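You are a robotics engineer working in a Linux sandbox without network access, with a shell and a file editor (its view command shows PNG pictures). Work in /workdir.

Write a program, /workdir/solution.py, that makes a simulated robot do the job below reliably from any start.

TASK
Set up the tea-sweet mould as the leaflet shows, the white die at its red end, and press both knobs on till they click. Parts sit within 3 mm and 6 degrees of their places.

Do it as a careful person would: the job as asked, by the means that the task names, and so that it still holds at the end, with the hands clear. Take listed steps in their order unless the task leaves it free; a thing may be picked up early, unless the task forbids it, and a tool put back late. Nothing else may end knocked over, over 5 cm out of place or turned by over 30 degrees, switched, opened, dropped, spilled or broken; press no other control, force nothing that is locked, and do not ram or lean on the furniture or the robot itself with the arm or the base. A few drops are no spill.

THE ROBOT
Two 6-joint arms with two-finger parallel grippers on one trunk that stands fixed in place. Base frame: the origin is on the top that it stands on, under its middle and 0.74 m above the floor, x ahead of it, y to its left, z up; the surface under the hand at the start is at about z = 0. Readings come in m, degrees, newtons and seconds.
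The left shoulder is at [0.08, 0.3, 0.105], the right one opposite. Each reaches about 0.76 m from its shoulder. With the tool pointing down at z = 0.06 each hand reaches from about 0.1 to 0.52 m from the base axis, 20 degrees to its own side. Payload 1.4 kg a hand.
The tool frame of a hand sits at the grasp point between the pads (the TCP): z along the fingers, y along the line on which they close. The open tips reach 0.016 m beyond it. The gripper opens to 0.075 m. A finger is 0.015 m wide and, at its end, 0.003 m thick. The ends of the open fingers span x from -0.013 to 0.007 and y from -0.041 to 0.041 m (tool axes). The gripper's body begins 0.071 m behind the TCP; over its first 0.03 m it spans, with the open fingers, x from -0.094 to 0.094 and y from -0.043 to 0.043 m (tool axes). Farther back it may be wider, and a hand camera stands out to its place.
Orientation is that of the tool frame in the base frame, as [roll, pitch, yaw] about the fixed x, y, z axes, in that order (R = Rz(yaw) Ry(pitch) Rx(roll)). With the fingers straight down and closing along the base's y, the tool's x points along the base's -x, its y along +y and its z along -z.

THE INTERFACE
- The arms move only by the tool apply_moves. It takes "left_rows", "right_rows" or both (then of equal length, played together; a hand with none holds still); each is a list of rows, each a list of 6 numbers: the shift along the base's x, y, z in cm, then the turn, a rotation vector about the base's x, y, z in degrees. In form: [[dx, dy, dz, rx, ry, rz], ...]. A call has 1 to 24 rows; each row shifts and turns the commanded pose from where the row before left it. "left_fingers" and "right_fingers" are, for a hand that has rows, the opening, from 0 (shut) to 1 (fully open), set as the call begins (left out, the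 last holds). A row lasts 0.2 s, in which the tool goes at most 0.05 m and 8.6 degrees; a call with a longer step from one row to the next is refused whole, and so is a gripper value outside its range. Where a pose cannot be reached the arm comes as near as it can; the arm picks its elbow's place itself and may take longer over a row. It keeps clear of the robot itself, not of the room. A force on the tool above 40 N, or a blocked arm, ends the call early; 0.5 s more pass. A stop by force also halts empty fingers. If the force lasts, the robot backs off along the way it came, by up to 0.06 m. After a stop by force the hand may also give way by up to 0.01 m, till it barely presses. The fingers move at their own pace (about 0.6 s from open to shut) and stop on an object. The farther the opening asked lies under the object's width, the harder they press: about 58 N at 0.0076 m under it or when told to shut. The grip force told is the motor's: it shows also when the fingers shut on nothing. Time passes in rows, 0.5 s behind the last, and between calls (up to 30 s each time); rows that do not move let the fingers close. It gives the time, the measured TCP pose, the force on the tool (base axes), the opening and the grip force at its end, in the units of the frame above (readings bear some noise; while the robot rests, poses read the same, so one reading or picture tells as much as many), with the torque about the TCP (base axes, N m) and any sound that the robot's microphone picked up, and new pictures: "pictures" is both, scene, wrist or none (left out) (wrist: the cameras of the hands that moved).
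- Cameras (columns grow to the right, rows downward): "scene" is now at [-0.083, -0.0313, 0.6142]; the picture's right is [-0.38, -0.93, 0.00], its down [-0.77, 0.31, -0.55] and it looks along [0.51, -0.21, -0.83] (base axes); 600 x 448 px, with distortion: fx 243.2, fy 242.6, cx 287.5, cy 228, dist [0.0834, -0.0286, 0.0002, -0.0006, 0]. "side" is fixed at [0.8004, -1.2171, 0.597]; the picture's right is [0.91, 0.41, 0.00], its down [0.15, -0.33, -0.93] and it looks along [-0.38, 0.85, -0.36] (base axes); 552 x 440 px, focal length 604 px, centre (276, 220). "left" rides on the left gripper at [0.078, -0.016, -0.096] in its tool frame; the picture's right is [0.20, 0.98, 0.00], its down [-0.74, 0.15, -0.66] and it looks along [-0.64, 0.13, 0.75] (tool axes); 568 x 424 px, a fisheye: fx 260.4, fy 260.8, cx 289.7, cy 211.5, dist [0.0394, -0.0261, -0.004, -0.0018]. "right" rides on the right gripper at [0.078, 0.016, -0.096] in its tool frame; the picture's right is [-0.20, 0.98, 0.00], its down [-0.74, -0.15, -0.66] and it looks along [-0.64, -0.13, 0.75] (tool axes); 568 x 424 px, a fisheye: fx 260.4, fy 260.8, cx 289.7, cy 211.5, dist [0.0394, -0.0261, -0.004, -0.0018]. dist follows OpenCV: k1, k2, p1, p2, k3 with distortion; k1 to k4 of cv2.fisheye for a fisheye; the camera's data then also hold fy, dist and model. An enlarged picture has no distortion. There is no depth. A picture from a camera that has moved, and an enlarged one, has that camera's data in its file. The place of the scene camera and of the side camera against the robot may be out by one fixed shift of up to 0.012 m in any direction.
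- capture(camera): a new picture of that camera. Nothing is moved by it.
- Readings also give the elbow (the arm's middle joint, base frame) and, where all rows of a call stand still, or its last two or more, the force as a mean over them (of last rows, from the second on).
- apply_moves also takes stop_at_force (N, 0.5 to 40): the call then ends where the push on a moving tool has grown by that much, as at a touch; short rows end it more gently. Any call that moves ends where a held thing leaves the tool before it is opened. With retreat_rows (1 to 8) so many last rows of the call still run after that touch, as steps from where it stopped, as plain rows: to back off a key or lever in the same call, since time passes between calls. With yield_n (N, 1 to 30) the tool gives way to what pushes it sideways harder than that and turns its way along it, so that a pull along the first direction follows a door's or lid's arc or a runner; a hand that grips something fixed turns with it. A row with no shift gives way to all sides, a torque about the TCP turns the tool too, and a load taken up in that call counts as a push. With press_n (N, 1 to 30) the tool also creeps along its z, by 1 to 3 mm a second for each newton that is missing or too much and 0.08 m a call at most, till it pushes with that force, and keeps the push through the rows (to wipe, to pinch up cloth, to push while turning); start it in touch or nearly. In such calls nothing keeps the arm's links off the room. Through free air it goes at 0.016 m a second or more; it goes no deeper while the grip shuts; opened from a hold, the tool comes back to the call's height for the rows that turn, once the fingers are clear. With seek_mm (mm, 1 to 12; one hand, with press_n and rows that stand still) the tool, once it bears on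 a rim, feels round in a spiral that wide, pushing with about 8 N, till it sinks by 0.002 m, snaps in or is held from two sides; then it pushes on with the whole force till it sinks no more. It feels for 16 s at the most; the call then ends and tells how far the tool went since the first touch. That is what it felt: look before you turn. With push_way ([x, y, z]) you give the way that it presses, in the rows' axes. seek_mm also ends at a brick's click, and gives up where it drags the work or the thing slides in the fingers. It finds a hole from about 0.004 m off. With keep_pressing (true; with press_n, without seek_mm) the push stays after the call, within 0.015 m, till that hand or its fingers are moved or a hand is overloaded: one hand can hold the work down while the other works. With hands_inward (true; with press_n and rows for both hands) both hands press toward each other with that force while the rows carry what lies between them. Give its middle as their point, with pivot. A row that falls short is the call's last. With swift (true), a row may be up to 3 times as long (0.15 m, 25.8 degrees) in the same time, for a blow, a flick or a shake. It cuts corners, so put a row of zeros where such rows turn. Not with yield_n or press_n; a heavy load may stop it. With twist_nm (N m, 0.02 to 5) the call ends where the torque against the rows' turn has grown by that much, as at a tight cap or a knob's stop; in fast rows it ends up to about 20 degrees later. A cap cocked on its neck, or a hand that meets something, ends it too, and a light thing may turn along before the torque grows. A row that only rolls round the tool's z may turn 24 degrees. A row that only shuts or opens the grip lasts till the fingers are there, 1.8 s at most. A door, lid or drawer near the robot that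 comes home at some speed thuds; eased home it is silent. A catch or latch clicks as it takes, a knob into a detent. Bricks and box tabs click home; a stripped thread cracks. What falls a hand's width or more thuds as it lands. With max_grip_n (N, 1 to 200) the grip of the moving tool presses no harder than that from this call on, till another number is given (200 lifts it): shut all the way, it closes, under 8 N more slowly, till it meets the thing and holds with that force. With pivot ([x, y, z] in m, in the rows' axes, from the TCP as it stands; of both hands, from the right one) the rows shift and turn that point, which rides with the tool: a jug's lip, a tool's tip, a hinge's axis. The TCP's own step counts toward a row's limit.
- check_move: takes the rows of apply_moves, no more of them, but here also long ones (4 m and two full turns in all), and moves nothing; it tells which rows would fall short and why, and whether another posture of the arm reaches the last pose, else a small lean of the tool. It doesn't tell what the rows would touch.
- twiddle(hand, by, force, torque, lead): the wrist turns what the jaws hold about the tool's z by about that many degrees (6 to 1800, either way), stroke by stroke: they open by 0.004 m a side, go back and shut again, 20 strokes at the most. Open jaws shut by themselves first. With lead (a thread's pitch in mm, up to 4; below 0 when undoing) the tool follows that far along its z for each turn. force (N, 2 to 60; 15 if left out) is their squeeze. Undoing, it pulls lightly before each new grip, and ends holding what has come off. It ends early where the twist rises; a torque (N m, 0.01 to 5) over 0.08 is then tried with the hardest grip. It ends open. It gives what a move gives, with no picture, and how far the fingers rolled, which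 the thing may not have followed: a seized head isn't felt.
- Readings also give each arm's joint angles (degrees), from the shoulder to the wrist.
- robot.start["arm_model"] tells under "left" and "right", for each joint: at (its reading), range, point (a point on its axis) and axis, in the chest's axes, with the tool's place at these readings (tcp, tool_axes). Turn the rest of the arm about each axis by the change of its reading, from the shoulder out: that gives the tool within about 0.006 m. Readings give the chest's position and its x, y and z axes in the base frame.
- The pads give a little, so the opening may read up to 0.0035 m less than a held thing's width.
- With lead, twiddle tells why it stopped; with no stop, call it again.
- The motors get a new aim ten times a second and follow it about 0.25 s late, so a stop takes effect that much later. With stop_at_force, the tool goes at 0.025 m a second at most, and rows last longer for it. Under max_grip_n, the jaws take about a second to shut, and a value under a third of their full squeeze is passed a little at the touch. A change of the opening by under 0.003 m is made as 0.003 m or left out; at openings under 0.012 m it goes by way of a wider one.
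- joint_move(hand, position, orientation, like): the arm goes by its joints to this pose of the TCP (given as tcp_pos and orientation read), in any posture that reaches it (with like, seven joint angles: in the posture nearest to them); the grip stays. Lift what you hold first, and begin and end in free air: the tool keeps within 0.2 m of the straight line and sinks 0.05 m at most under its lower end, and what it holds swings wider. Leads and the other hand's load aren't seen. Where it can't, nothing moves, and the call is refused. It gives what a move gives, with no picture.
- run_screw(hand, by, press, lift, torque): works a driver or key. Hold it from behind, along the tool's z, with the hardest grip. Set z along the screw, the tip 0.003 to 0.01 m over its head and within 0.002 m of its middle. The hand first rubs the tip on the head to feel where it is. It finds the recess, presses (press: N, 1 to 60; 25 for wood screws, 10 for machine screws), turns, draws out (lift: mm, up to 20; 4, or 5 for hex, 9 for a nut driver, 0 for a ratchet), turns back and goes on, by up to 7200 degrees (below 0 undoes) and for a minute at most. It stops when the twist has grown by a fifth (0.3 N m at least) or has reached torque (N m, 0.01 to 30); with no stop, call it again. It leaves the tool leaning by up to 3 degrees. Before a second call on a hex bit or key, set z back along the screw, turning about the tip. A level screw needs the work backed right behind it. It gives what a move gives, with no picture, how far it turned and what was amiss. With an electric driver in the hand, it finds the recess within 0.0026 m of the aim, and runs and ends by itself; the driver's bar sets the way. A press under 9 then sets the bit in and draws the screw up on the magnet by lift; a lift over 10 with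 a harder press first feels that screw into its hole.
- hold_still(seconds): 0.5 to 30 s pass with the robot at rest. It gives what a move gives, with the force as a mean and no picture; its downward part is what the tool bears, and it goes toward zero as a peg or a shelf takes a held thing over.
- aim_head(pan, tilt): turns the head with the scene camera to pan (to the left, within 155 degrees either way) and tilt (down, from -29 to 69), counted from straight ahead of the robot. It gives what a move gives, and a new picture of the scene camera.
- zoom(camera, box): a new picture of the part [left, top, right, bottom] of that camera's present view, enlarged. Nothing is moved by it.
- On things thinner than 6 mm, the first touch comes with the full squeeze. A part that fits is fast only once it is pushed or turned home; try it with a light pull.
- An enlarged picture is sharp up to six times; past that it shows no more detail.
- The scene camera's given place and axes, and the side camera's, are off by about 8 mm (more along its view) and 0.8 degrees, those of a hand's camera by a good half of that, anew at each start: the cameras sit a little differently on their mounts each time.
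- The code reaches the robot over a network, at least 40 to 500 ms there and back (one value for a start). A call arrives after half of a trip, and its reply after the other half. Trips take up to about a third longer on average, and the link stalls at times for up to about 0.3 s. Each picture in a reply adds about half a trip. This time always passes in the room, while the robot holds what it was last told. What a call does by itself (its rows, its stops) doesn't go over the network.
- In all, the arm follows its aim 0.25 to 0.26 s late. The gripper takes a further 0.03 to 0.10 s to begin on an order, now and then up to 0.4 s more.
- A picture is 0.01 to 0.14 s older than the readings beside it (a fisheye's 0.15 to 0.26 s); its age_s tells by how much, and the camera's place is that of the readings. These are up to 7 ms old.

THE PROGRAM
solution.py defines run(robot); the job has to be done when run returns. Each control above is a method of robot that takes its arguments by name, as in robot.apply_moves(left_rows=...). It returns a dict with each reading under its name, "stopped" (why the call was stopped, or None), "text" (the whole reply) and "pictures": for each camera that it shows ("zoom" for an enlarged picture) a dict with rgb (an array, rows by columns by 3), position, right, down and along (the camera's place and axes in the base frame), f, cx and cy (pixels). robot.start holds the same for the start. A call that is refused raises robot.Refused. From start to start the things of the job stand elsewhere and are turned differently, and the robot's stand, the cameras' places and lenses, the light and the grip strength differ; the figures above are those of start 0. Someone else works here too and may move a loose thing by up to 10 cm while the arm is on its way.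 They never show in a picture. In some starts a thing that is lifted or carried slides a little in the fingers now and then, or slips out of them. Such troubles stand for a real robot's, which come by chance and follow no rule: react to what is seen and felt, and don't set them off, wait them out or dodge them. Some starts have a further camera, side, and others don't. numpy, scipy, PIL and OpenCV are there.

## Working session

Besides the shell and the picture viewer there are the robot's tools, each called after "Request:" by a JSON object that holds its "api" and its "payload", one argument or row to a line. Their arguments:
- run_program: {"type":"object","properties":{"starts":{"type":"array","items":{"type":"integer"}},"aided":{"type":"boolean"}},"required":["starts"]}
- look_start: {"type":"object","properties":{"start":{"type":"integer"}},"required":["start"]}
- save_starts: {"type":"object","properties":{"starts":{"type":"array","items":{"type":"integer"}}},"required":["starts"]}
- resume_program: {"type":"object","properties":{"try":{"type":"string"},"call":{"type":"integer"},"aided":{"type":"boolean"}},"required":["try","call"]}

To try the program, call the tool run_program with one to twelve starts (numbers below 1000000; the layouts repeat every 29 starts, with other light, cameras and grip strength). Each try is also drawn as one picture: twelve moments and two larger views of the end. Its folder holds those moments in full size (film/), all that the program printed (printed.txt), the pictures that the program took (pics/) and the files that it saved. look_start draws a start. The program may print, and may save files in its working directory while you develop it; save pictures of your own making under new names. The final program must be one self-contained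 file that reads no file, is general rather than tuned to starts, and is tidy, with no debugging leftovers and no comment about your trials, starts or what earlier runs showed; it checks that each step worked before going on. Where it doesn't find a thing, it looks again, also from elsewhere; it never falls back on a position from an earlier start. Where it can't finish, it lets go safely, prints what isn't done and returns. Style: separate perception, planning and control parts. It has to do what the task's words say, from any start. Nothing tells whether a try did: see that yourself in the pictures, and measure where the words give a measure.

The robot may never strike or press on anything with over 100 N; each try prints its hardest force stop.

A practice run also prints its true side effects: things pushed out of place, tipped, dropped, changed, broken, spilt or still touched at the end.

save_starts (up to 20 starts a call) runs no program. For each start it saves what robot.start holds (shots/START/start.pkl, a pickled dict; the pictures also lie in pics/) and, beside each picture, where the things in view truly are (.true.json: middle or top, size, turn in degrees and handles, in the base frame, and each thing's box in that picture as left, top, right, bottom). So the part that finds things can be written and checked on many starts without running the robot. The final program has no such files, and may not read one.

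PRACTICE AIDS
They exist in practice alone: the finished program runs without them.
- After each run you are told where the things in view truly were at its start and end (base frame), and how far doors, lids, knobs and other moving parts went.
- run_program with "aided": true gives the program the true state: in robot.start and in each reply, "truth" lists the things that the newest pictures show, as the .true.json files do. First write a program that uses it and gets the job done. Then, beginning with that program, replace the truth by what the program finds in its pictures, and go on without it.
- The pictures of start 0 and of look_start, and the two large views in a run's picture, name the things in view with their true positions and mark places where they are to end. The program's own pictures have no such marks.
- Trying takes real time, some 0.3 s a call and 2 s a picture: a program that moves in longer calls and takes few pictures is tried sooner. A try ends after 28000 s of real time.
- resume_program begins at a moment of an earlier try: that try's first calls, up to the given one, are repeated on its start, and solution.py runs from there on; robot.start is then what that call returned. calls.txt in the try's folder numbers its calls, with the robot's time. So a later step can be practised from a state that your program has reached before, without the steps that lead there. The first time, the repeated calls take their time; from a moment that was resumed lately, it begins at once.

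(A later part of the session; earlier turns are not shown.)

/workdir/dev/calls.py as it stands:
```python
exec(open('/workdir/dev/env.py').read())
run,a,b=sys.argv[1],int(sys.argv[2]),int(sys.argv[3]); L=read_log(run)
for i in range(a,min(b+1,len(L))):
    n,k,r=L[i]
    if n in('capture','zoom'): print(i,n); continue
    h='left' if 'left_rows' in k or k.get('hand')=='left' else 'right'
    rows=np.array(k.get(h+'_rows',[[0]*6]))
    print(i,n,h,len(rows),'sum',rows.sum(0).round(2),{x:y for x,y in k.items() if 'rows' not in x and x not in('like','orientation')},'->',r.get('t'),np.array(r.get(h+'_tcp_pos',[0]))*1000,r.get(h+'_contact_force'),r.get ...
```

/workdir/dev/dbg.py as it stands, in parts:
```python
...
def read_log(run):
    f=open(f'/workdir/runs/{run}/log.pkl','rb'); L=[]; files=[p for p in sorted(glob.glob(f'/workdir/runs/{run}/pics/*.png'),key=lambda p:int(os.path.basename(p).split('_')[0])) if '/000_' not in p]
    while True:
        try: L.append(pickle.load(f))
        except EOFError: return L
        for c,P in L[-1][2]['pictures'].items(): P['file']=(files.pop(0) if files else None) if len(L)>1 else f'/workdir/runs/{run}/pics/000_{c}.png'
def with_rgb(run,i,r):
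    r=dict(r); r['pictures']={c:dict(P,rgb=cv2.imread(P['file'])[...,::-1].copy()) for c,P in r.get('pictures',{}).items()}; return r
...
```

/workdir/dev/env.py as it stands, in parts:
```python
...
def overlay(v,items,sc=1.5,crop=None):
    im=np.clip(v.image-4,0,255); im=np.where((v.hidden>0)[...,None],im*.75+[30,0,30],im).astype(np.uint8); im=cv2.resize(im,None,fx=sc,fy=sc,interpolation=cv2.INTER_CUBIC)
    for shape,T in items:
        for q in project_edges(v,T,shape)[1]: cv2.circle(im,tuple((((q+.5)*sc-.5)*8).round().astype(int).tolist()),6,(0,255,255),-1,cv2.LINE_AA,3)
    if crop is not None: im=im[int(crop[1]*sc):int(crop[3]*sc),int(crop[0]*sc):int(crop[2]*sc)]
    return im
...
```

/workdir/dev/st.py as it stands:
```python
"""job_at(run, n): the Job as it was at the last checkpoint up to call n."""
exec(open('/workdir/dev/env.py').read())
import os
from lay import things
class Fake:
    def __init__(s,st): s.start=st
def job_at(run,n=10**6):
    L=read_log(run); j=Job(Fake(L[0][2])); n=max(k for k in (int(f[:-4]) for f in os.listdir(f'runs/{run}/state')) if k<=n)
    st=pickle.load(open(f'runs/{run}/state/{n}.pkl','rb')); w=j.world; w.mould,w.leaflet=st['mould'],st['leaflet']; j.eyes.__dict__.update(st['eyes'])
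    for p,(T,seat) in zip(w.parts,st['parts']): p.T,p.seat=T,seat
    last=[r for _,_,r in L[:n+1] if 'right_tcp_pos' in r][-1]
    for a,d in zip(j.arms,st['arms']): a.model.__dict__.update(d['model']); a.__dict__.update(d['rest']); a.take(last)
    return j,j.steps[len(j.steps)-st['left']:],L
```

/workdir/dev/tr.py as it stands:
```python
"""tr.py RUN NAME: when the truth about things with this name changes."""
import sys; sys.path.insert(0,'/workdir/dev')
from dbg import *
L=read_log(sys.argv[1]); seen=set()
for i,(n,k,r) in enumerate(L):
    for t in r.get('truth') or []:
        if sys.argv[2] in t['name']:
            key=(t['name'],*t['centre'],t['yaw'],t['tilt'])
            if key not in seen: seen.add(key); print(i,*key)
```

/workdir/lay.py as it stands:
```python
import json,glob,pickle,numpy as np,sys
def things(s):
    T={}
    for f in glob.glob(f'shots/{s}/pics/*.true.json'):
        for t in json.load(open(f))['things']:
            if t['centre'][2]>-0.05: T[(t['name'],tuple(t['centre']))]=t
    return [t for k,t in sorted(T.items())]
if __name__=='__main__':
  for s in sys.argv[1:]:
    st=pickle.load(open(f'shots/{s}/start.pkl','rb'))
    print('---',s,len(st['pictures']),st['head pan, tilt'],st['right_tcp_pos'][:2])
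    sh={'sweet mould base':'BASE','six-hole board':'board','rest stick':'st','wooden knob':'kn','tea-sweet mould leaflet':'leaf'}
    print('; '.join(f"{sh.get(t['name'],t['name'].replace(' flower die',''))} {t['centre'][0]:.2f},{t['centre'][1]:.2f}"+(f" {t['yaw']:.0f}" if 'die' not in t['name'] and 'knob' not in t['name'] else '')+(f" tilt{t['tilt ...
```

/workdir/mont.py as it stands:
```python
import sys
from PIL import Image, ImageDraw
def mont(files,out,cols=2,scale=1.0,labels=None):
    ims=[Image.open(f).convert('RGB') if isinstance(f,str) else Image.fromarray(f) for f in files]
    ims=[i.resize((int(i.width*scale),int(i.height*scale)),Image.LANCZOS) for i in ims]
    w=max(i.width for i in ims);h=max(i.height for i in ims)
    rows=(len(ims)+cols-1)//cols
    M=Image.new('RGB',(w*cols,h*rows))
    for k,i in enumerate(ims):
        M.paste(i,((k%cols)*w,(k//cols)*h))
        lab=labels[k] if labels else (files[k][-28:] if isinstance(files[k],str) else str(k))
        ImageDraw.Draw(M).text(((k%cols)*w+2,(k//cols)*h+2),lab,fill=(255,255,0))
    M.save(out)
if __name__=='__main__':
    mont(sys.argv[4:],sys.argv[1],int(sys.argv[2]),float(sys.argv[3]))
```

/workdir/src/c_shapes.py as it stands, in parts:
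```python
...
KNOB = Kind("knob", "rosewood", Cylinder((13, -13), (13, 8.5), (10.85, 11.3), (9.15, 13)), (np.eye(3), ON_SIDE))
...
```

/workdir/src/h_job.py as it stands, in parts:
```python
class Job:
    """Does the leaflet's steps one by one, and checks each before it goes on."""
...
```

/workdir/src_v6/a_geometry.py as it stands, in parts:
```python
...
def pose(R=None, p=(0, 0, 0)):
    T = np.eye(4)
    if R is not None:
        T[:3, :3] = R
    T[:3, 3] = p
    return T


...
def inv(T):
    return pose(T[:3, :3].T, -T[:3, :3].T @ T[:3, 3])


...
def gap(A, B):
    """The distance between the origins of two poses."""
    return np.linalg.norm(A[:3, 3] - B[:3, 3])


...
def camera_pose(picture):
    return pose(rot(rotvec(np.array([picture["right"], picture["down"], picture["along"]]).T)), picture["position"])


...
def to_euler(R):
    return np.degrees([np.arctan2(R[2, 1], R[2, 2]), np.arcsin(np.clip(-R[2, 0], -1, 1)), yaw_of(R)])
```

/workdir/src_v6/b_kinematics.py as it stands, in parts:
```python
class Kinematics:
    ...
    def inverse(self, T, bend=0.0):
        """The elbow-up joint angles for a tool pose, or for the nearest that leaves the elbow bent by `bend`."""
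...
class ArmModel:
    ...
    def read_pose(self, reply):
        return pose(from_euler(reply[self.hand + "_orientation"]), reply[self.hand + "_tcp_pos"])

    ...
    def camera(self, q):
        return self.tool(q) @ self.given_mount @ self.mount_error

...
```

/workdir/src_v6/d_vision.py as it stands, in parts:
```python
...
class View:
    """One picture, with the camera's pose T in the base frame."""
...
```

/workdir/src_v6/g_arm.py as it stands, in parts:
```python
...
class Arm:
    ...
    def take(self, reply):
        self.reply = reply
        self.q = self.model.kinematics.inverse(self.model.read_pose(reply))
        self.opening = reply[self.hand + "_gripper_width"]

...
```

```bash
cd /workdir && grep -n "slide\|check stick\|centre" runs/021_start250/dbg.txt | cut -c1-200; python dev/tr.py 021_start250 stick | tail -22; grep -h "slide:" runs/021_*/dbg.txt | awk '{printf "%s ",$NF}'; echo;  grep -n "knob\|MISHAP\|second" runs/021_start235/dbg.txt | sed -n '/plan knob/,$p' | cut -c1-200 | head -90
```

```text
43:[68 137s] centre: 1.7
44:[69 140s] centre: 0.93
45:[70 142s] centre: -1.18
46:[76 152s] check stick: (136, 156) (772, 798) [-1.3  -0.18 -0.63  0.21  0.3   0.17] [0.81]
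72:[118 250s] centre: 0.22
73:[123 256s] check stick: (142, 174) (516, 539) [-0.24  0.45  0.63  0.19 -1.14  0.54] [0.92]
216:[329 698s] check stick: (47, 50) (453, 534) [-0.55  0.   -0.57  0.01  0.05 -0.15] [0.25]
217:[329 698s] slide: -1.85
218:[333 704s] check stick: (38, 39) (284, 332) [ 0.8   0.45 -0.06  0.1  -0.25  0.19] [0.21]
219:[333 704s] slide: 0.56
0 rest stick 0.761 -0.271 0.011 63.0 0
0 rest stick 0.62 -0.36 0.018 45.0 0
59 rest stick 0.62 -0.36 0.019 45.0 0
60 rest stick 0.269 -0.07 0.069 135.0 0
61 rest stick 0.268 -0.07 0.062 136.0 0
64 rest stick 0.265 -0.069 0.043 136.0 1
67 rest stick 0.267 -0.068 0.033 136.0 0
68 rest stick 0.268 -0.067 0.033 136.0 0
70 rest stick 0.266 -0.07 0.033 136.0 0
91 rest stick 0.761 -0.275 0.015 49.0 22
92 rest stick 0.381 -0.375 0.039 77.0 10
93 rest stick 0.381 -0.374 0.037 77.0 10
94 rest stick 0.38 -0.374 0.019 77.0 10
95 rest stick 0.385 -0.375 0.012 78.0 10
97 rest stick 0.386 -0.374 0.011 78.0 0
110 rest stick 0.385 -0.375 0.011 77.0 0
111 rest stick 0.46 -0.259 0.058 134.0 1
114 rest stick 0.46 -0.255 0.044 136.0 0
117 rest stick 0.461 -0.255 0.033 136.0 0
118 rest stick 0.462 -0.254 0.033 136.0 0
306 rest stick 0.462 -0.255 0.033 136.0 0
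1.04 1.19 0.31 1.31 0.74 -0.62 1.05 2.02 0.82 -1.85 0.56 1.11 -0.34 1.37 1.2 0.9 1.17 0.98 1.81 0.86 1.02 
213:[328 709s] plan knob: right 1.75 [-29.75  25.23  97.72  52.22  91.22  -4.16] tilt 10.0 0.0 [-1.74  0.    9.47] False None
214:[332 716s] end knob: 0.3 True 1
215:[332 716s] look knob: 0.86 [ 380.6  -480.21   12.46] [-0.41 -0.94 -0.25] 1.0
216:[332 716s] plan knob: right 1.17 [-29.91  25.27  97.72  52.17  91.19  -4.31] tilt 10.0 0.0 [-1.74  0.    9.47] False None
219:[337 728s] end knob: 0.32 True 1
220:[337 728s] look knob: 0.85 [ 381.69 -479.55   12.52] [1.09 0.65 0.06] 1.0
222:[344 743s] inspect knob: (134, 141) [-0.38 -0.16 -0.2  -0.02 -0.29  0.  ] (617, 682) [-0.86  0.    0.2  -0.34 -0.07  0.31]
225:[348 753s] inspect knob: (134, 141) [ 0.01  0.01  0.01 -0.06  0.03  0.  ] (570, 626) [ 0.76 -0.35 -0.35  0.03  0.09 -0.18]
232:[355 772s] plan knob: right 3.05 [-11.53  54.1   50.57  49.94  92.73  -1.25] tilt 30.0 0.0 [-5.    0.    9.86] False None
233:[360 780s] end knob: 0.33 True 1
234:[360 780s] look knob: 0.87 [ 625.52 -409.99   20.71] [5.55 1.9  0.72] 1.0
235:[360 780s] plan knob: right 2.67 [-11.21  56.02  46.81  51.77  92.89  -0.97] tilt 30.0 0.0 [-5.    0.    9.86] False None
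238:[366 794s] end knob: 0.35 True 1
239:[366 794s] look knob: 0.92 [ 618.1  -406.81   20.38] [-7.42  3.17 -0.33] 1.0
240:[366 794s] plan knob: right 2.4 [-11.02  53.11  52.3   49.22  92.98  -0.81] tilt 30.0 0.0 [-5.    0.    9.86] False None
243:[371 806s] end knob: 0.34 True 1
244:[371 806s] look knob: 0.9 [ 616.18 -405.69   19.82] [-1.92  1.12 -0.56] 1.0
245:[374 818s] second descent: 0.0 5.3
246:[374 818s] MISHAP: Mishap('the fingers met something on their way to the knob')
250:[385 825s] finds knob: [(0.91, 612.0, -405.0, 20.0, 1), (0.28, 250.0, -33.0, 13.0, 0), (0.27, 217.0, -54.0, 13.0, 1)]
252:[385 825s] plan knob: right 3.35 [-13.72  54.08  50.25  53.31  76.92 -29.66] tilt 30.0 0.0 [-5.    0.    9.86] False None
253:[388 834s] track knob: 0.5 [(0.68, 10)]
254:[389 834s] end knob: 0.32 True 0
255:[389 834s] look knob: 0.54 [ 601.04 -404.19   12.87] [-11.32   0.57  -7.04] 0.0
256:[389 834s] plan knob: right 1.03 [-16.81  39.11  84.74  21.55  68.56 -29.41] tilt -46.0 0.0 [ 7.19  0.   11.5 ] 1 [ 0.31 -0.28  0.01]
257:[391 839s] track knob: 0.01 []
258:[391 839s] lost knob:
259:[391 839s] MISHAP: Mishap('the knob is not where it was')
263:[402 847s] finds knob: [(0.8, 613.0, -405.0, 20.0, 1), (0.29, 246.0, -24.0, 13.0, 1), (0.29, 216.0, -54.0, 13.0, 1)]
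265:[402 847s] plan knob: right 3.37 [-13.71  54.22  49.99  53.43  76.92 -29.65] tilt 30.0 0.0 [-5.    0.    9.86] False None
266:[404 855s] track knob: 0.25 [(0.48, 26)]
267:[404 855s] lost knob:
268:[404 855s] MISHAP: Mishap('the knob is not where it was')
272:[415 862s] finds knob: [(0.67, 613.0, -405.0, 20.0, 1), (0.3, 217.0, -55.0, 13.0, 1), (0.27, 240.0, -29.0, 13.0, 1)]
274:[415 862s] plan knob: right 3.37 [-13.71  54.22  49.98  53.43  76.92 -29.65] tilt 30.0 0.0 [-5.    0.    9.86] False None
275:[418 871s] track knob: 0.44 [(0.26, 19)]
276:[418 871s] lost knob:
277:[418 871s] MISHAP: Mishap('the knob is not where it was')
281:[429 879s] finds knob: [(0.56, 613.0, -405.0, 20.0, 1), (0.32, 216.0, -55.0, 13.0, 1), (0.28, 246.0, -23.0, 13.0, 1)]
283:[432 887s] finds knob: [(0.34, 238.0, -59.0, 13.0, 1), (0.22, 259.0, -32.0, 13.0, 0)]
285:[434 892s] finds knob: [(0.44, 641.0, -446.0, 20.0, 1), (0.31, 618.0, -410.0, 20.0, 1)]
287:[438 904s] finds knob: [(0.42, 615.0, -405.0, 20.0, 1)]
289:[441 911s] finds knob: []
291:[444 918s] finds knob: [(0.52, 614.0, -408.0, 20.0, 1)]
293:[448 933s] finds knob: [(0.35, 243.0, -62.0, 45.0, 0), (0.34, 218.0, -67.0, 26.0, 0)]
295:[452 946s] finds knob: [(0.17, 463.0, -165.0, 20.0, 0)]
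297:[454 950s] finds knob: []
299:[456 954s] finds knob: [(0.53, 616.0, -407.0, 20.0, 1)]
301:[458 959s] finds knob: [(0.28, 251.0, -39.0, 39.0, 1)]
303:[461 966s] finds knob: [(0.57, 615.0, -406.0, 20.0, 1)]
305:[465 978s] finds knob: [(0.41, 264.0, -40.0, 13.0, 1), (0.36, 221.0, -79.0, 13.0, 1), (0.32, 265.0, -44.0, 41.0, 0)]
307:[467 982s] finds knob: []
309:[469 986s] finds knob: [(0.37, 228.0, -78.0, 13.0, 1), (0.35, 242.0, -16.0, 20.0, 1)]
311:[474 1000s] finds knob: []
313:[476 1003s] finds knob: [(0.41, 616.0, -407.0, 20.0, 1), (0.37, 648.0, -417.0, 20.0, 1)]
315:[479 1014s] finds knob: [(0.37, 263.0, -31.0, 16.0, 1), (0.34, 263.0, -43.0, 42.0, 0), (0.19, 622.0, -417.0, 20.0, 1)]
317:[483 1026s] finds knob: [(0.5, 617.0, -407.0, 20.0, 1)]
319:[487 1038s] finds knob: [(0.42, 224.0, -81.0, 13.0, 1), (0.4, 247.0, -14.0, 20.0, 1), (0.26, 262.0, -34.0, 13.0, 0)]
321:[491 1052s] finds knob: []
323:[493 1057s] finds knob: [(0.17, 613.0, -408.0, 20.0, 1)]
325:[495 1062s] finds knob: [(0.09, 244.0, -26.0, 13.0, 0)]
327:[499 1074s] finds knob: []
329:[502 1082s] finds knob: []
331:[505 1088s] finds knob: []
333:[507 1092s] finds knob: [(0.38, 223.0, -76.0, 17.0, 1), (0.36, 261.0, -8.0, 19.0, 1), (0.32, 268.0, -48.0, 38.0, 0)]
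335:[510 1103s] finds knob: [(0.37, 614.0, -406.0, 20.0, 1), (0.31, 651.0, -422.0, 20.0, 1), (0.24, 244.0, -81.0, 39.0, 0)]
337:[512 1108s] finds knob: [(0.47, 620.0, -405.0, 20.0, 1), (0.44, 647.0, -398.0, 20.0, 1)]
339:[516 1121s] finds knob: [(0.39, 265.0, -45.0, 43.0, 0), (0.28, 252.0, -18.0, 13.0, 1), (0.24, 220.0, -53.0, 13.0, 1)]
341:[520 1134s] finds knob: [(0.41, 625.0, -404.0, 20.0, 1), (0.39, 666.0, -406.0, 20.0, 1)]
343:[522 1139s] finds knob: [(0.44, 614.0, -406.0, 20.0, 1), (0.37, 637.0, -427.0, 20.0, 1), (-0.06, 597.0, -387.0, 20.0, 0)]
345:[524 1142s] finds knob: []
347:[526 1146s] finds knob: []
349:[528 1150s] finds knob: [(0.59, 613.0, -407.0, 20.0, 1)]
351:[530 1154s] finds knob: [(0.34, 615.0, -406.0, 20.0, 1), (0.33, 646.0, -427.0, 20.0, 1), (-0.14, 593.0, -388.0, 20.0, 0)]
353:[534 1170s] finds knob: [(0.35, 256.0, -32.0, 13.0, 1), (0.31, 223.0, -61.0, 13.0, 0)]
355:[537 1176s] finds knob: []
357:[539 1179s] finds knob: []
359:[542 1186s] finds knob: []
361:[545 1194s] finds knob: []
363:[548 1202s] finds knob: [(0.49, 619.0, -405.0, 20.0, 1), (0.22, 647.0, -404.0, 20.0, 0)]
365:[550 1205s] finds knob: [(0.5, 616.0, -405.0, 20.0, 1)]
367:[550 1205s] MISHAP: Mishap('no knob is to be found')
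371:[560 1210s] finds knob: [(0.91, 613.0, -405.0, 20.0, 1), (0.27, 246.0, -23.0, 13.0, 1), (0.27, 217.0, -55.0, 13.0, 1)]
373:[560 1210s] plan knob: right 3.37 [-13.72  54.23  49.97  53.44  76.92 -29.66] tilt 30.0 0.0 [-5.    0.    9.86] False None
374:[563 1218s] end knob: 1.1 True 1
375:[563 1218s] look knob: 0.67 [ 614.92 -402.16   12.93] [ 2.14  2.67 -7.  ] 1.0
376:[563 1218s] plan knob: right 2.77 [-13.37  54.76  50.59  52.22  77.07 -29.34] tilt 30.0 0.0 [-5.    0.    9.86] False None
379:[568 1232s] end knob: 0.35 True 1
380:[568 1232s] look knob: 0.9 [ 617.21 -404.73   20.07] [ 2.3  -2.57  7.14] 1.0
381:[568 1232s] plan knob: right 2.94 [-13.6   55.85  46.92  54.84  76.97 -29.54] tilt 30.0 0.0 [-5.    0.    9.86] False None
```

```bash
cd /workdir && python dev/calls.py 021_start235 368 376 | cut -c1-260; sed -n 241,247p runs/021_start235/dbg.txt | cut -c1-200; python dev/tr.py 021_start235 knob | tail -22 | head -12; ls runs/021_start235/dbg | grep -i knob | head -40; python mont.py v/m.png 1 1.0 runs/021_start235/dbg/371_look_knob.jpg runs/021_start235/dbg/389_look_knob.jpg
```

```text
368 apply_moves right 19 sum [-0.    0.   -0.06  0.    0.    0.  ] {} -> 801.0 [ 596.6 -413.2   49.7] [3.2, 0.1, -0.2] 0.0477 None None None
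369 apply_moves right 18 sum [ 0.16 -0.08  0.3  -0.15 -0.63 -0.02] {} -> 805.5 [ 597.8 -413.6   50.7] [-11.4, 1.2, -4.1] 0.0477 None None None
370 capture
371 zoom
372 apply_moves right 17 sum [-0.23  0.1  -2.27  0.01  0.02 -0.  ] {} -> 810.0 [ 597.4 -412.9   34.5] [-2.0, -0.2, -0.8] 0.0477 None None None
373 apply_moves right 18 sum [-0.    0.01 -0.65 -0.   -0.    0.  ] {} -> 814.2 [ 596.2 -413.    28.1] [-4.8, 1.8, -0.7] 0.0477 None None None
374 apply_moves right 14 sum [-0.   0.  -0.3 -0.  -0.   0. ] {} -> 817.6 [ 596.7 -413.7   25. ] [0.2, -0.3, 0.1] 0.0477 None None None
375 apply_moves right 2 sum [ 0.42 -0.11  0.81 -0.43 -1.21  0.22] {} -> 818.6 [ 598.9 -413.1   27.8] [6.4, -1.7, -0.2] 0.0477 None None None
376 apply_moves right 24 sum [-45.95 -12.22  11.83  20.29  23.12 -55.39] {} -> 824.1 [ 143.7 -540.3  149.7] [2.1, -6.6, 2.9] 0.0477 None None None
[368 801s] settle: [1.97 0.83 0.5 ] [ 0.1   0.88 -1.76  0.93 -0.03  0.07] [-0.05 -1.22  1.5  -1.1  -0.09 -0.06]
[369 806s] settle: [3.09 0.47 1.68] [ 0.11  0.37 -0.89 -0.04  0.07  0.08] [-0.09 -1.5   1.5  -1.47 -0.08 -0.09]
[371 806s] end knob: 0.34 True 1
[371 806s] look knob: 0.9 [ 616.18 -405.69   19.82] [-1.92  1.12 -0.56] 1.0
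[374 818s] second descent: 0.0 5.3
[374 818s] MISHAP: Mishap('the fingers met something on their way to the knob')
[379 825s] mould again: 666 695 [ 0.85 -0.57 -0.4  -0.1  -0.08 -0.13]
0 wooden knob 0.358 -0.487 0.013 -152.0 0
0 wooden knob 0.591 -0.416 0.02 -48.0 0
340 wooden knob 0.358 -0.486 0.013 -151.0 0
341 wooden knob 0.247 -0.076 0.109 -75.0 1
345 wooden knob 0.244 -0.076 0.093 -74.0 1
346 wooden knob 0.243 -0.075 0.094 -74.0 1
349 wooden knob 0.243 -0.074 0.081 -74.0 0
350 wooden knob 0.243 -0.074 0.079 -74.0 0
351 wooden knob 0.243 -0.074 0.078 -74.0 0
577 wooden knob 0.463 -0.295 0.096 -61.0 2
580 wooden knob 0.472 -0.295 0.099 -61.0 0
581 wooden knob 0.473 -0.292 0.095 -61.0 0
332_look_knob.jpg
337_look_knob.jpg
344_inspect_knob.jpg
348_inspect_knob.jpg
360_look_knob.jpg
366_look_knob.jpg
371_look_knob.jpg
389_look_knob.jpg
391_lost_knob.jpg
404_lost_knob.jpg
418_lost_knob.jpg
563_look_knob.jpg
568_look_knob.jpg
573_look_knob.jpg
579_inspect_knob.jpg
584_inspect_knob.jpg
588_inspect_knob.jpg
```

View /workdir/v/m.png

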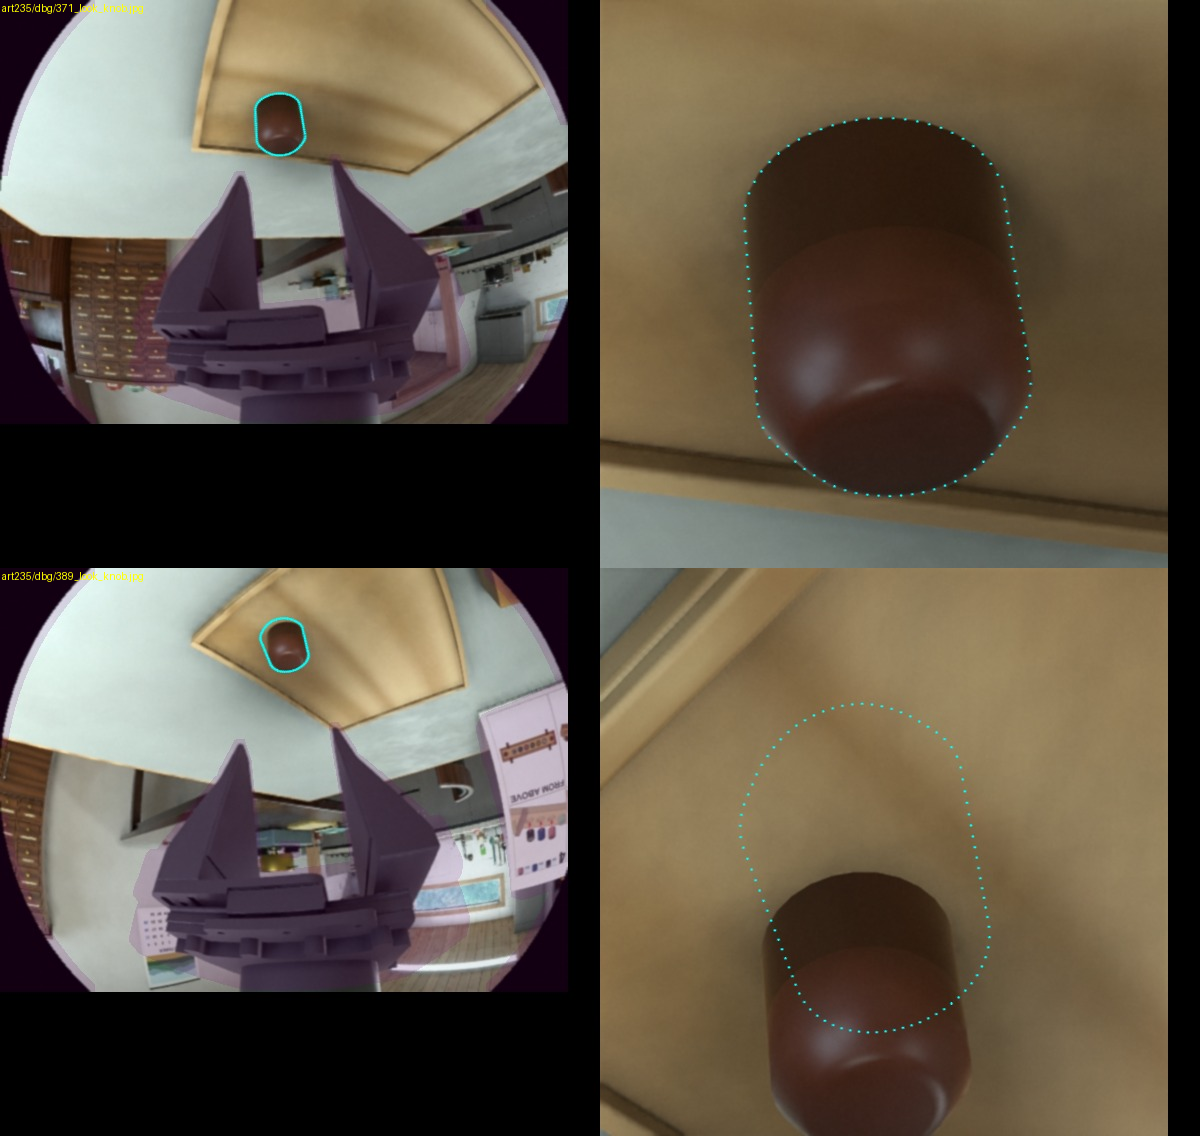

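```bash
cd /workdir && cat > dev/q7.py <<'EOF'
exec(open('/workdir/dev/st.py').read())
for run in sys.argv[1:]:
    L=read_log(run); job=Job(Fake(L[0][2])); last=None; out=[]; allv=[]
    for i,(n,k,r) in enumerate(L):
        if 'right_tcp_pos' in r: last=r
        if n in('capture','zoom') and k['camera']!='scene':
            arm=[a for a in job.arms if a.hand==k['camera']][0]; P=list(r['pictures'].values())[0]
            C=camera_pose(P)
            if n=='capture':
                d=gap(C@inv(arm.model.given_mount),arm.model.read_pose(last))*1000; prev=C; allv.append(d)
                if d>1: out.append(f"{i}:c{d:.1f}")
            else:
                d=gap(C@inv(arm.model.given_mount) if 0 else C,prev)*1000
                if d>1: out.append(f"{i}:z{d:.1f}")
    print(run,len(allv),np.percentile(allv,(50,90,100)),*out)
print(L[i-1][2].keys(),P.keys())
EOF
python dev/q7.py 021_start235 021_start255 021_start233 021_start252 021_start250 021_start260; python dev/calls.py 021_start235 386 391 | cut -c1-200
```

```text
021_start235 123 [0.45 0.82 2.1 ] 34:c2.1 40:c2.1 46:c2.0 432:c1.1 448:c1.8 465:c1.3 469:c1.2 516:c2.1 534:c1.5 563:z1.5
021_start255 70 [0.5  0.8  1.51] 205:c1.1 212:c1.1 217:c1.1 222:c1.3 229:c1.5
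021_start233 72 [0.6  1.34 1.69] 36:c1.1 38:c1.3 42:c1.1 101:c1.0 114:c1.3 118:c1.4 121:c1.5 128:c1.6 146:c1.4 149:c1.4 156:c1.3 163:c1.0 170:c1.3 174:c1.3 181:c1.3 218:c1.2 226:c1.3 230:c1.2 233:c1.7 240:c1.5 272:c1.0
021_start252 71 [0.57 0.87 1.12] 114:c1.1 121:c1.0 145:c1.1
021_start250 74 [0.43 1.02 2.56] 37:c2.6 39:c1.8 41:c2.1 43:c1.6 188:c1.1 193:c1.1 197:c1.0 200:c1.1
021_start260 68 [0.48 0.96 1.23] 36:c1.0 109:c1.1 112:c1.2 119:c1.2 177:c1.1 228:c1.2 235:c1.1
dict_keys(['stopped', 'text', 't', 'left_tcp_pos', 'left_orientation', 'left_contact_force', 'left_mean force', 'left_torque', 'left_gripper_width', 'left_gripper_force', 'left_joint angles', 'left_elbow', 'right_tcp_pos', 'right_orientation', 'right_contact_force', 'right_mean force', 'right_torque', 'right_gripper_width', 'right_gripper_force', 'right_joint angles', 'right_elbow', "right joints allow a turn about the tool's z of", 'chest position', 'chest axes', 'head pan, tilt', 'truth', 'pictures']) dict_keys(['position', 'right', 'down', 'along', 'f', 'cx', 'cy', 'age_s', 'file'])
386 apply_moves right 24 sum [ 45.14  12.31  -6.31 -11.98 -28.87  83.29] {} -> 833.5 [ 589.9 -416.2   82.4] [6.4, -2.6, 1.0] 0.0477 None None None
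387 apply_moves right 1 sum [0. 0. 0. 0. 0. 0.] {} -> 834.3 [ 590.  -416.2   82.4] [7.5, -2.4, 1.3] 0.0477 None None None
388 capture
389 zoom
390 apply_moves right 10 sum [ -1.31  -0.09  -1.36   3.91 -13.45   0.74] {} -> 839.3 [ 576.6 -412.9   76.1] [-10.4, 3.7, -2.1] 0.0477 None None None
391 capture
```

```bash
cd /workdir && cat > dev/q8.py <<'EOF'
exec(open('/workdir/dev/st.py').read())
run='021_start235'; job,_,L=job_at(run); arm=job.arms[0]; ims=[]
for n in (359,365,388,404,418,562):
    arm.take([r for _,_,r in L[:n] if 'right_tcp_pos' in r][-1]); P=with_rgb(run,n,L[n][2])['pictures']['right']
    print(n,L[n][0],P['age_s'],np.degrees(arm.q),[(len(k.get('right_rows',[])),r.get('t'),r.get('right_joint angles')) for _,k,r in L[n-2:n]])
    v=View(P,arm.model.camera(arm.q)); ims.append(overlay(v,[(KNOB,pose(p=(.6162,-.4057,.0198)))],1.4,(140,0,425,200)))
cv2.imwrite('v/m.png',np.vstack([np.hstack(ims[:3]),np.hstack(ims[3:])])[...,::-1])
print(np.array(L[386][1]['right_rows'])[-8:])
EOF
python dev/q8.py
```

```text
359 capture 0.185 [-11.15  58.97  26.29  69.81  92.68  -0.68] [(1, 778.7, [-11.2, 60.2, 0.0, 22.6, 71.6, 92.6, -0.8]), (4, 780.4, [-11.2, 58.8, 0.0, 26.7, 69.6, 92.7, -0.7])]
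365 capture 0.185 [-11.06  57.83  36.8   60.02  92.84  -0.96] [(1, 789.4, [-11.0, 58.5, 0.0, 35.2, 60.8, 92.8, -0.7]), (18, 793.6, [-11.1, 57.8, 0.0, 36.9, 60.0, 92.9, -1.0])]
388 capture 0.183 [-13.94  61.03  22.51  74.43  77.45 -29.28] [(24, 833.5, [-14.0, 61.2, 0.0, 22.2, 74.6, 77.4, -29.3]), (1, 834.3, [-14.0, 61.2, 0.0, 22.3, 74.6, 77.4, -29.3])]
404 capture 0.173 [-13.71  59.16  23.51  72.67  77.5  -29.08] [(0, None, None), (24, 854.9, [-13.8, 59.0, 0.0, 23.7, 72.6, 77.5, -29.1])]
418 capture 0.16 [-13.82  61.98  21.44  75.08  77.34 -29.29] [(24, 870.4, [-13.8, 61.8, 0.0, 21.7, 75.1, 77.3, -29.3]), (1, 871.2, [-13.8, 61.8, 0.0, 21.7, 75.0, 77.3, -29.3])]
562 capture 0.187 [-13.56  57.25  26.87  71.6   77.45 -29.22] [(0, None, None), (24, 1218.5, [-13.6, 57.3, 0.0, 26.7, 71.8, 77.4, -29.2])]
[[ 1.89  1.85 -0.31 -0.3  -1.51  4.04]
 [ 1.76  1.97 -0.32 -0.26 -1.51  3.99]
 [ 1.63  2.08 -0.32 -0.22 -1.51  3.95]
 [ 0.99  0.88 -0.75 -0.09 -0.67  1.73]
 [ 0.53 -0.12 -1.07 -0.   -0.01  0.  ]
 [ 0.23 -0.05 -0.48 -0.   -0.01  0.  ]
 [ 0.06 -0.01 -0.12 -0.   -0.    0.  ]
 [ 0.    0.    0.    0.    0.    0.  ]]
```

View /workdir/v/m.png

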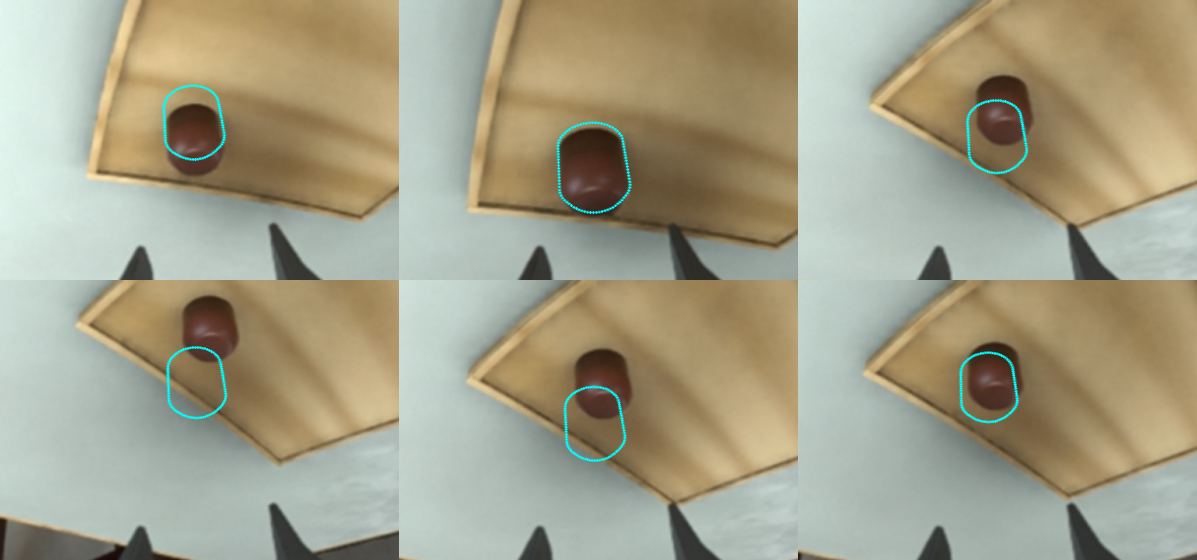

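```bash
cd /workdir && cat > dev/q9.py <<'EOF'
exec(open('/workdir/dev/st.py').read())
run=sys.argv[1]; job,_,L=job_at(run); arm=job.arms[0]
for n in range(int(sys.argv[2]),int(sys.argv[3])):
    name,k,r=L[n]
    if name=='apply_moves': T=arm.model.read_pose(r)
    elif k.get('camera')=='right': T=camera_pose(list(r['pictures'].values())[0])@inv(arm.model.given_mount)
    else: continue
    print(n,name,len(k.get('right_rows',[])),r.get('t'),T[:3,3]*1000,to_euler(T),np.degrees(arm.model.kinematics.inverse(T)),r.get('right_joint angles'),r.get('right_contact_force'),r.get('right_mean force'))
print(L[388][2]['text'])
EOF
python dev/q9.py 021_start235 355 372;python dev/q9.py 021_start235 385 392 | head -8
```

```text
355 apply_moves 15 772.1 [255.  -89.5 135.6] [-179.5    4.9 -129.1] [47.8   8.35 92.57 74.16 90.23 -3.09] [47.8, 8.3, 0.0, 92.6, 74.2, 90.2, -3.1] [0.9, 1.0, 0.5] None
356 apply_moves 24 777.9 [ 596.8 -414.2   91.5] [-177.1   25.6  169.7] [-11.16  60.52  21.86  71.99  92.53  -0.78] [-11.2, 60.2, 0.0, 22.6, 71.6, 92.6, -0.8] [5.5, -0.1, 1.8] None
357 apply_moves 1 778.7 [ 596.5 -414.2   91. ] [-177.1   25.5  169.7] [-11.17  60.47  22.05  71.94  92.53  -0.78] [-11.2, 60.2, 0.0, 22.6, 71.6, 92.6, -0.8] [5.2, -0.1, 2.3] [4.65, -0.02, 2.36]
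358 apply_moves 4 780.4 [ 594.6 -414.1   85. ] [-177.    24.9  169.6] [-11.15  58.97  26.29  69.81  92.68  -0.68] [-11.2, 58.8, 0.0, 26.7, 69.6, 92.7, -0.7] [-5.5, 2.2, -2.0] [1.67, 0.07, 0.21]
359 capture 0 None [ 594.58 -414.04   84.95] [-176.95   24.86  169.67] [-11.14  59.06  26.12  69.92  92.71  -0.74] None None None
360 zoom 0 None [ 594.58 -414.04   84.95] [-176.95   24.87  169.67] [-11.14  59.05  26.13  69.91  92.71  -0.74] None None None
361 apply_moves 7 783.2 [ 597.1 -413.5   87.5] [-177.    25.5  169.7] [-11.04  59.46  24.89  70.12  92.68  -0.67] [-11.1, 59.4, 0.0, 25.1, 70.0, 92.7, -0.7] [0.1, -0.7, 2.1] [-0.97, 0.09, 0.67]
362 apply_moves 24 788.6 [ 604.7 -415.2   51.1] [-176.8   25.4  169.7] [-11.    58.48  35.33  60.77  92.9   -0.64] [-11.0, 58.5, 0.0, 35.2, 60.8, 92.8, -0.7] [-2.8, -0.2, -0.7] None
363 apply_moves 1 789.4 [ 604.8 -415.2   51.1] [-176.8   25.4  169.7] [-11.    58.53  35.22  60.82  92.9   -0.63] [-11.0, 58.5, 0.0, 35.2, 60.8, 92.8, -0.7] [-1.9, 0.6, 0.1] [-1.51, 0.42, -0.58]
364 apply_moves 18 793.6 [ 603.3 -415.6   49.9] [-176.7   25.3  170. ] [-11.06  57.83  36.8   60.02  92.84  -0.96] [-11.1, 57.8, 0.0, 36.9, 60.0, 92.9, -1.0] [7.1, -1.6, 1.5] None
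365 capture 0 None [ 602.92 -415.75   49.79] [-176.64   25.19  170.08] [-11.07  57.89  36.7   60.17  92.87  -1.04] None None None
366 zoom 0 None [ 602.91 -415.76   49.67] [-176.64   25.18  170.08] [-11.07  57.89  36.72  60.16  92.87  -1.04] None None None
367 apply_moves 7 796.6 [ 596.6 -413.4   44.2] [-176.7   24.7  170. ] [-10.96  55.29  42.74  57.22  92.9   -0.87] [-11.0, 55.1, 0.0, 43.1, 57.0, 92.9, -0.9] [8.7, -1.8, 0.4] [9.48, -2.37, 1.31]
368 apply_moves 19 801.0 [ 596.6 -413.2   49.7] [-176.7   25.3  169.9] [-10.94  54.42  43.26  56.98  92.94  -0.76] [-10.9, 54.3, 0.0, 43.6, 56.8, 93.0, -0.7] [3.2, 0.1, -0.2] None
369 apply_moves 18 805.5 [ 597.8 -413.6   50.7] [-176.6   25.9  169.9] [-10.93  53.91  44.13  56.02  93.04  -0.74] [-11.0, 53.9, 0.0, 44.2, 56.0, 93.0, -0.8] [-11.4, 1.2, -4.1] None
370 capture 0 None [ 597.75 -414.31   51.1 ] [-176.57   25.85  169.89] [-10.99  54.05  43.77  56.29  93.04  -0.8 ] None None None
371 zoom 0 None [ 597.77 -414.3    51.25] [-176.57   25.87  169.9 ] [-10.99  54.02  43.79  56.27  93.04  -0.8 ] None None None
taken
386 apply_moves 24 833.5 [ 589.9 -416.2   82.4] [-179.5   25.2 -162.1] [-13.94  60.9   22.76  74.3   77.45 -29.28] [-14.0, 61.2, 0.0, 22.2, 74.6, 77.4, -29.3] [6.4, -2.6, 1.0] None
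387 apply_moves 1 834.3 [ 590.  -416.2   82.4] [-179.5   25.2 -162.1] [-13.94  61.03  22.51  74.43  77.45 -29.28] [-14.0, 61.2, 0.0, 22.3, 74.6, 77.4, -29.3] [7.5, -2.4, 1.3] [7.61, -2.06, 1.46]
388 capture 0 None [ 589.95 -416.6    82.  ] [-179.53   25.1  -162.05] [-13.98  61.61  21.43  75.05  77.44 -29.39] None None None
389 zoom 0 None [ 589.78 -416.25   81.07] [-179.63   24.94 -162.08] [-13.95  61.94  20.97  75.36  77.45 -29.36] None None None
390 apply_moves 10 839.3 [ 576.6 -412.9   76.1] [-177.5   40.3 -159.7] [-16.47  34.79  75.91  33.8   69.39 -29.19] [-16.5, 34.7, 0.0, 76.0, 33.8, 69.3, -29.2] [-10.4, 3.7, -2.1] [-9.17, 3.17, -1.02]
391 capture 0 None [ 576.15 -412.97   75.26] [-177.73   40.11 -159.78] [-16.51  34.95  75.72  34.1   69.31 -29.27] None None None
taken
```

```bash
cd /workdir && ls && wc -l src/*.py
```

```text
build.py
dev
lay.py
mont.py
pics
runs
shots
solution.py
src
src_v1
src_v2
src_v3
src_v4
src_v5
src_v6
start0
v
   110 src/a_geometry.py
    95 src/b_kinematics.py
   385 src/c_shapes.py
   275 src/d_vision.py
   451 src/e_eyes.py
   372 src/f_planner.py
   131 src/g_arm.py
   377 src/h_job.py
  2196 total
```

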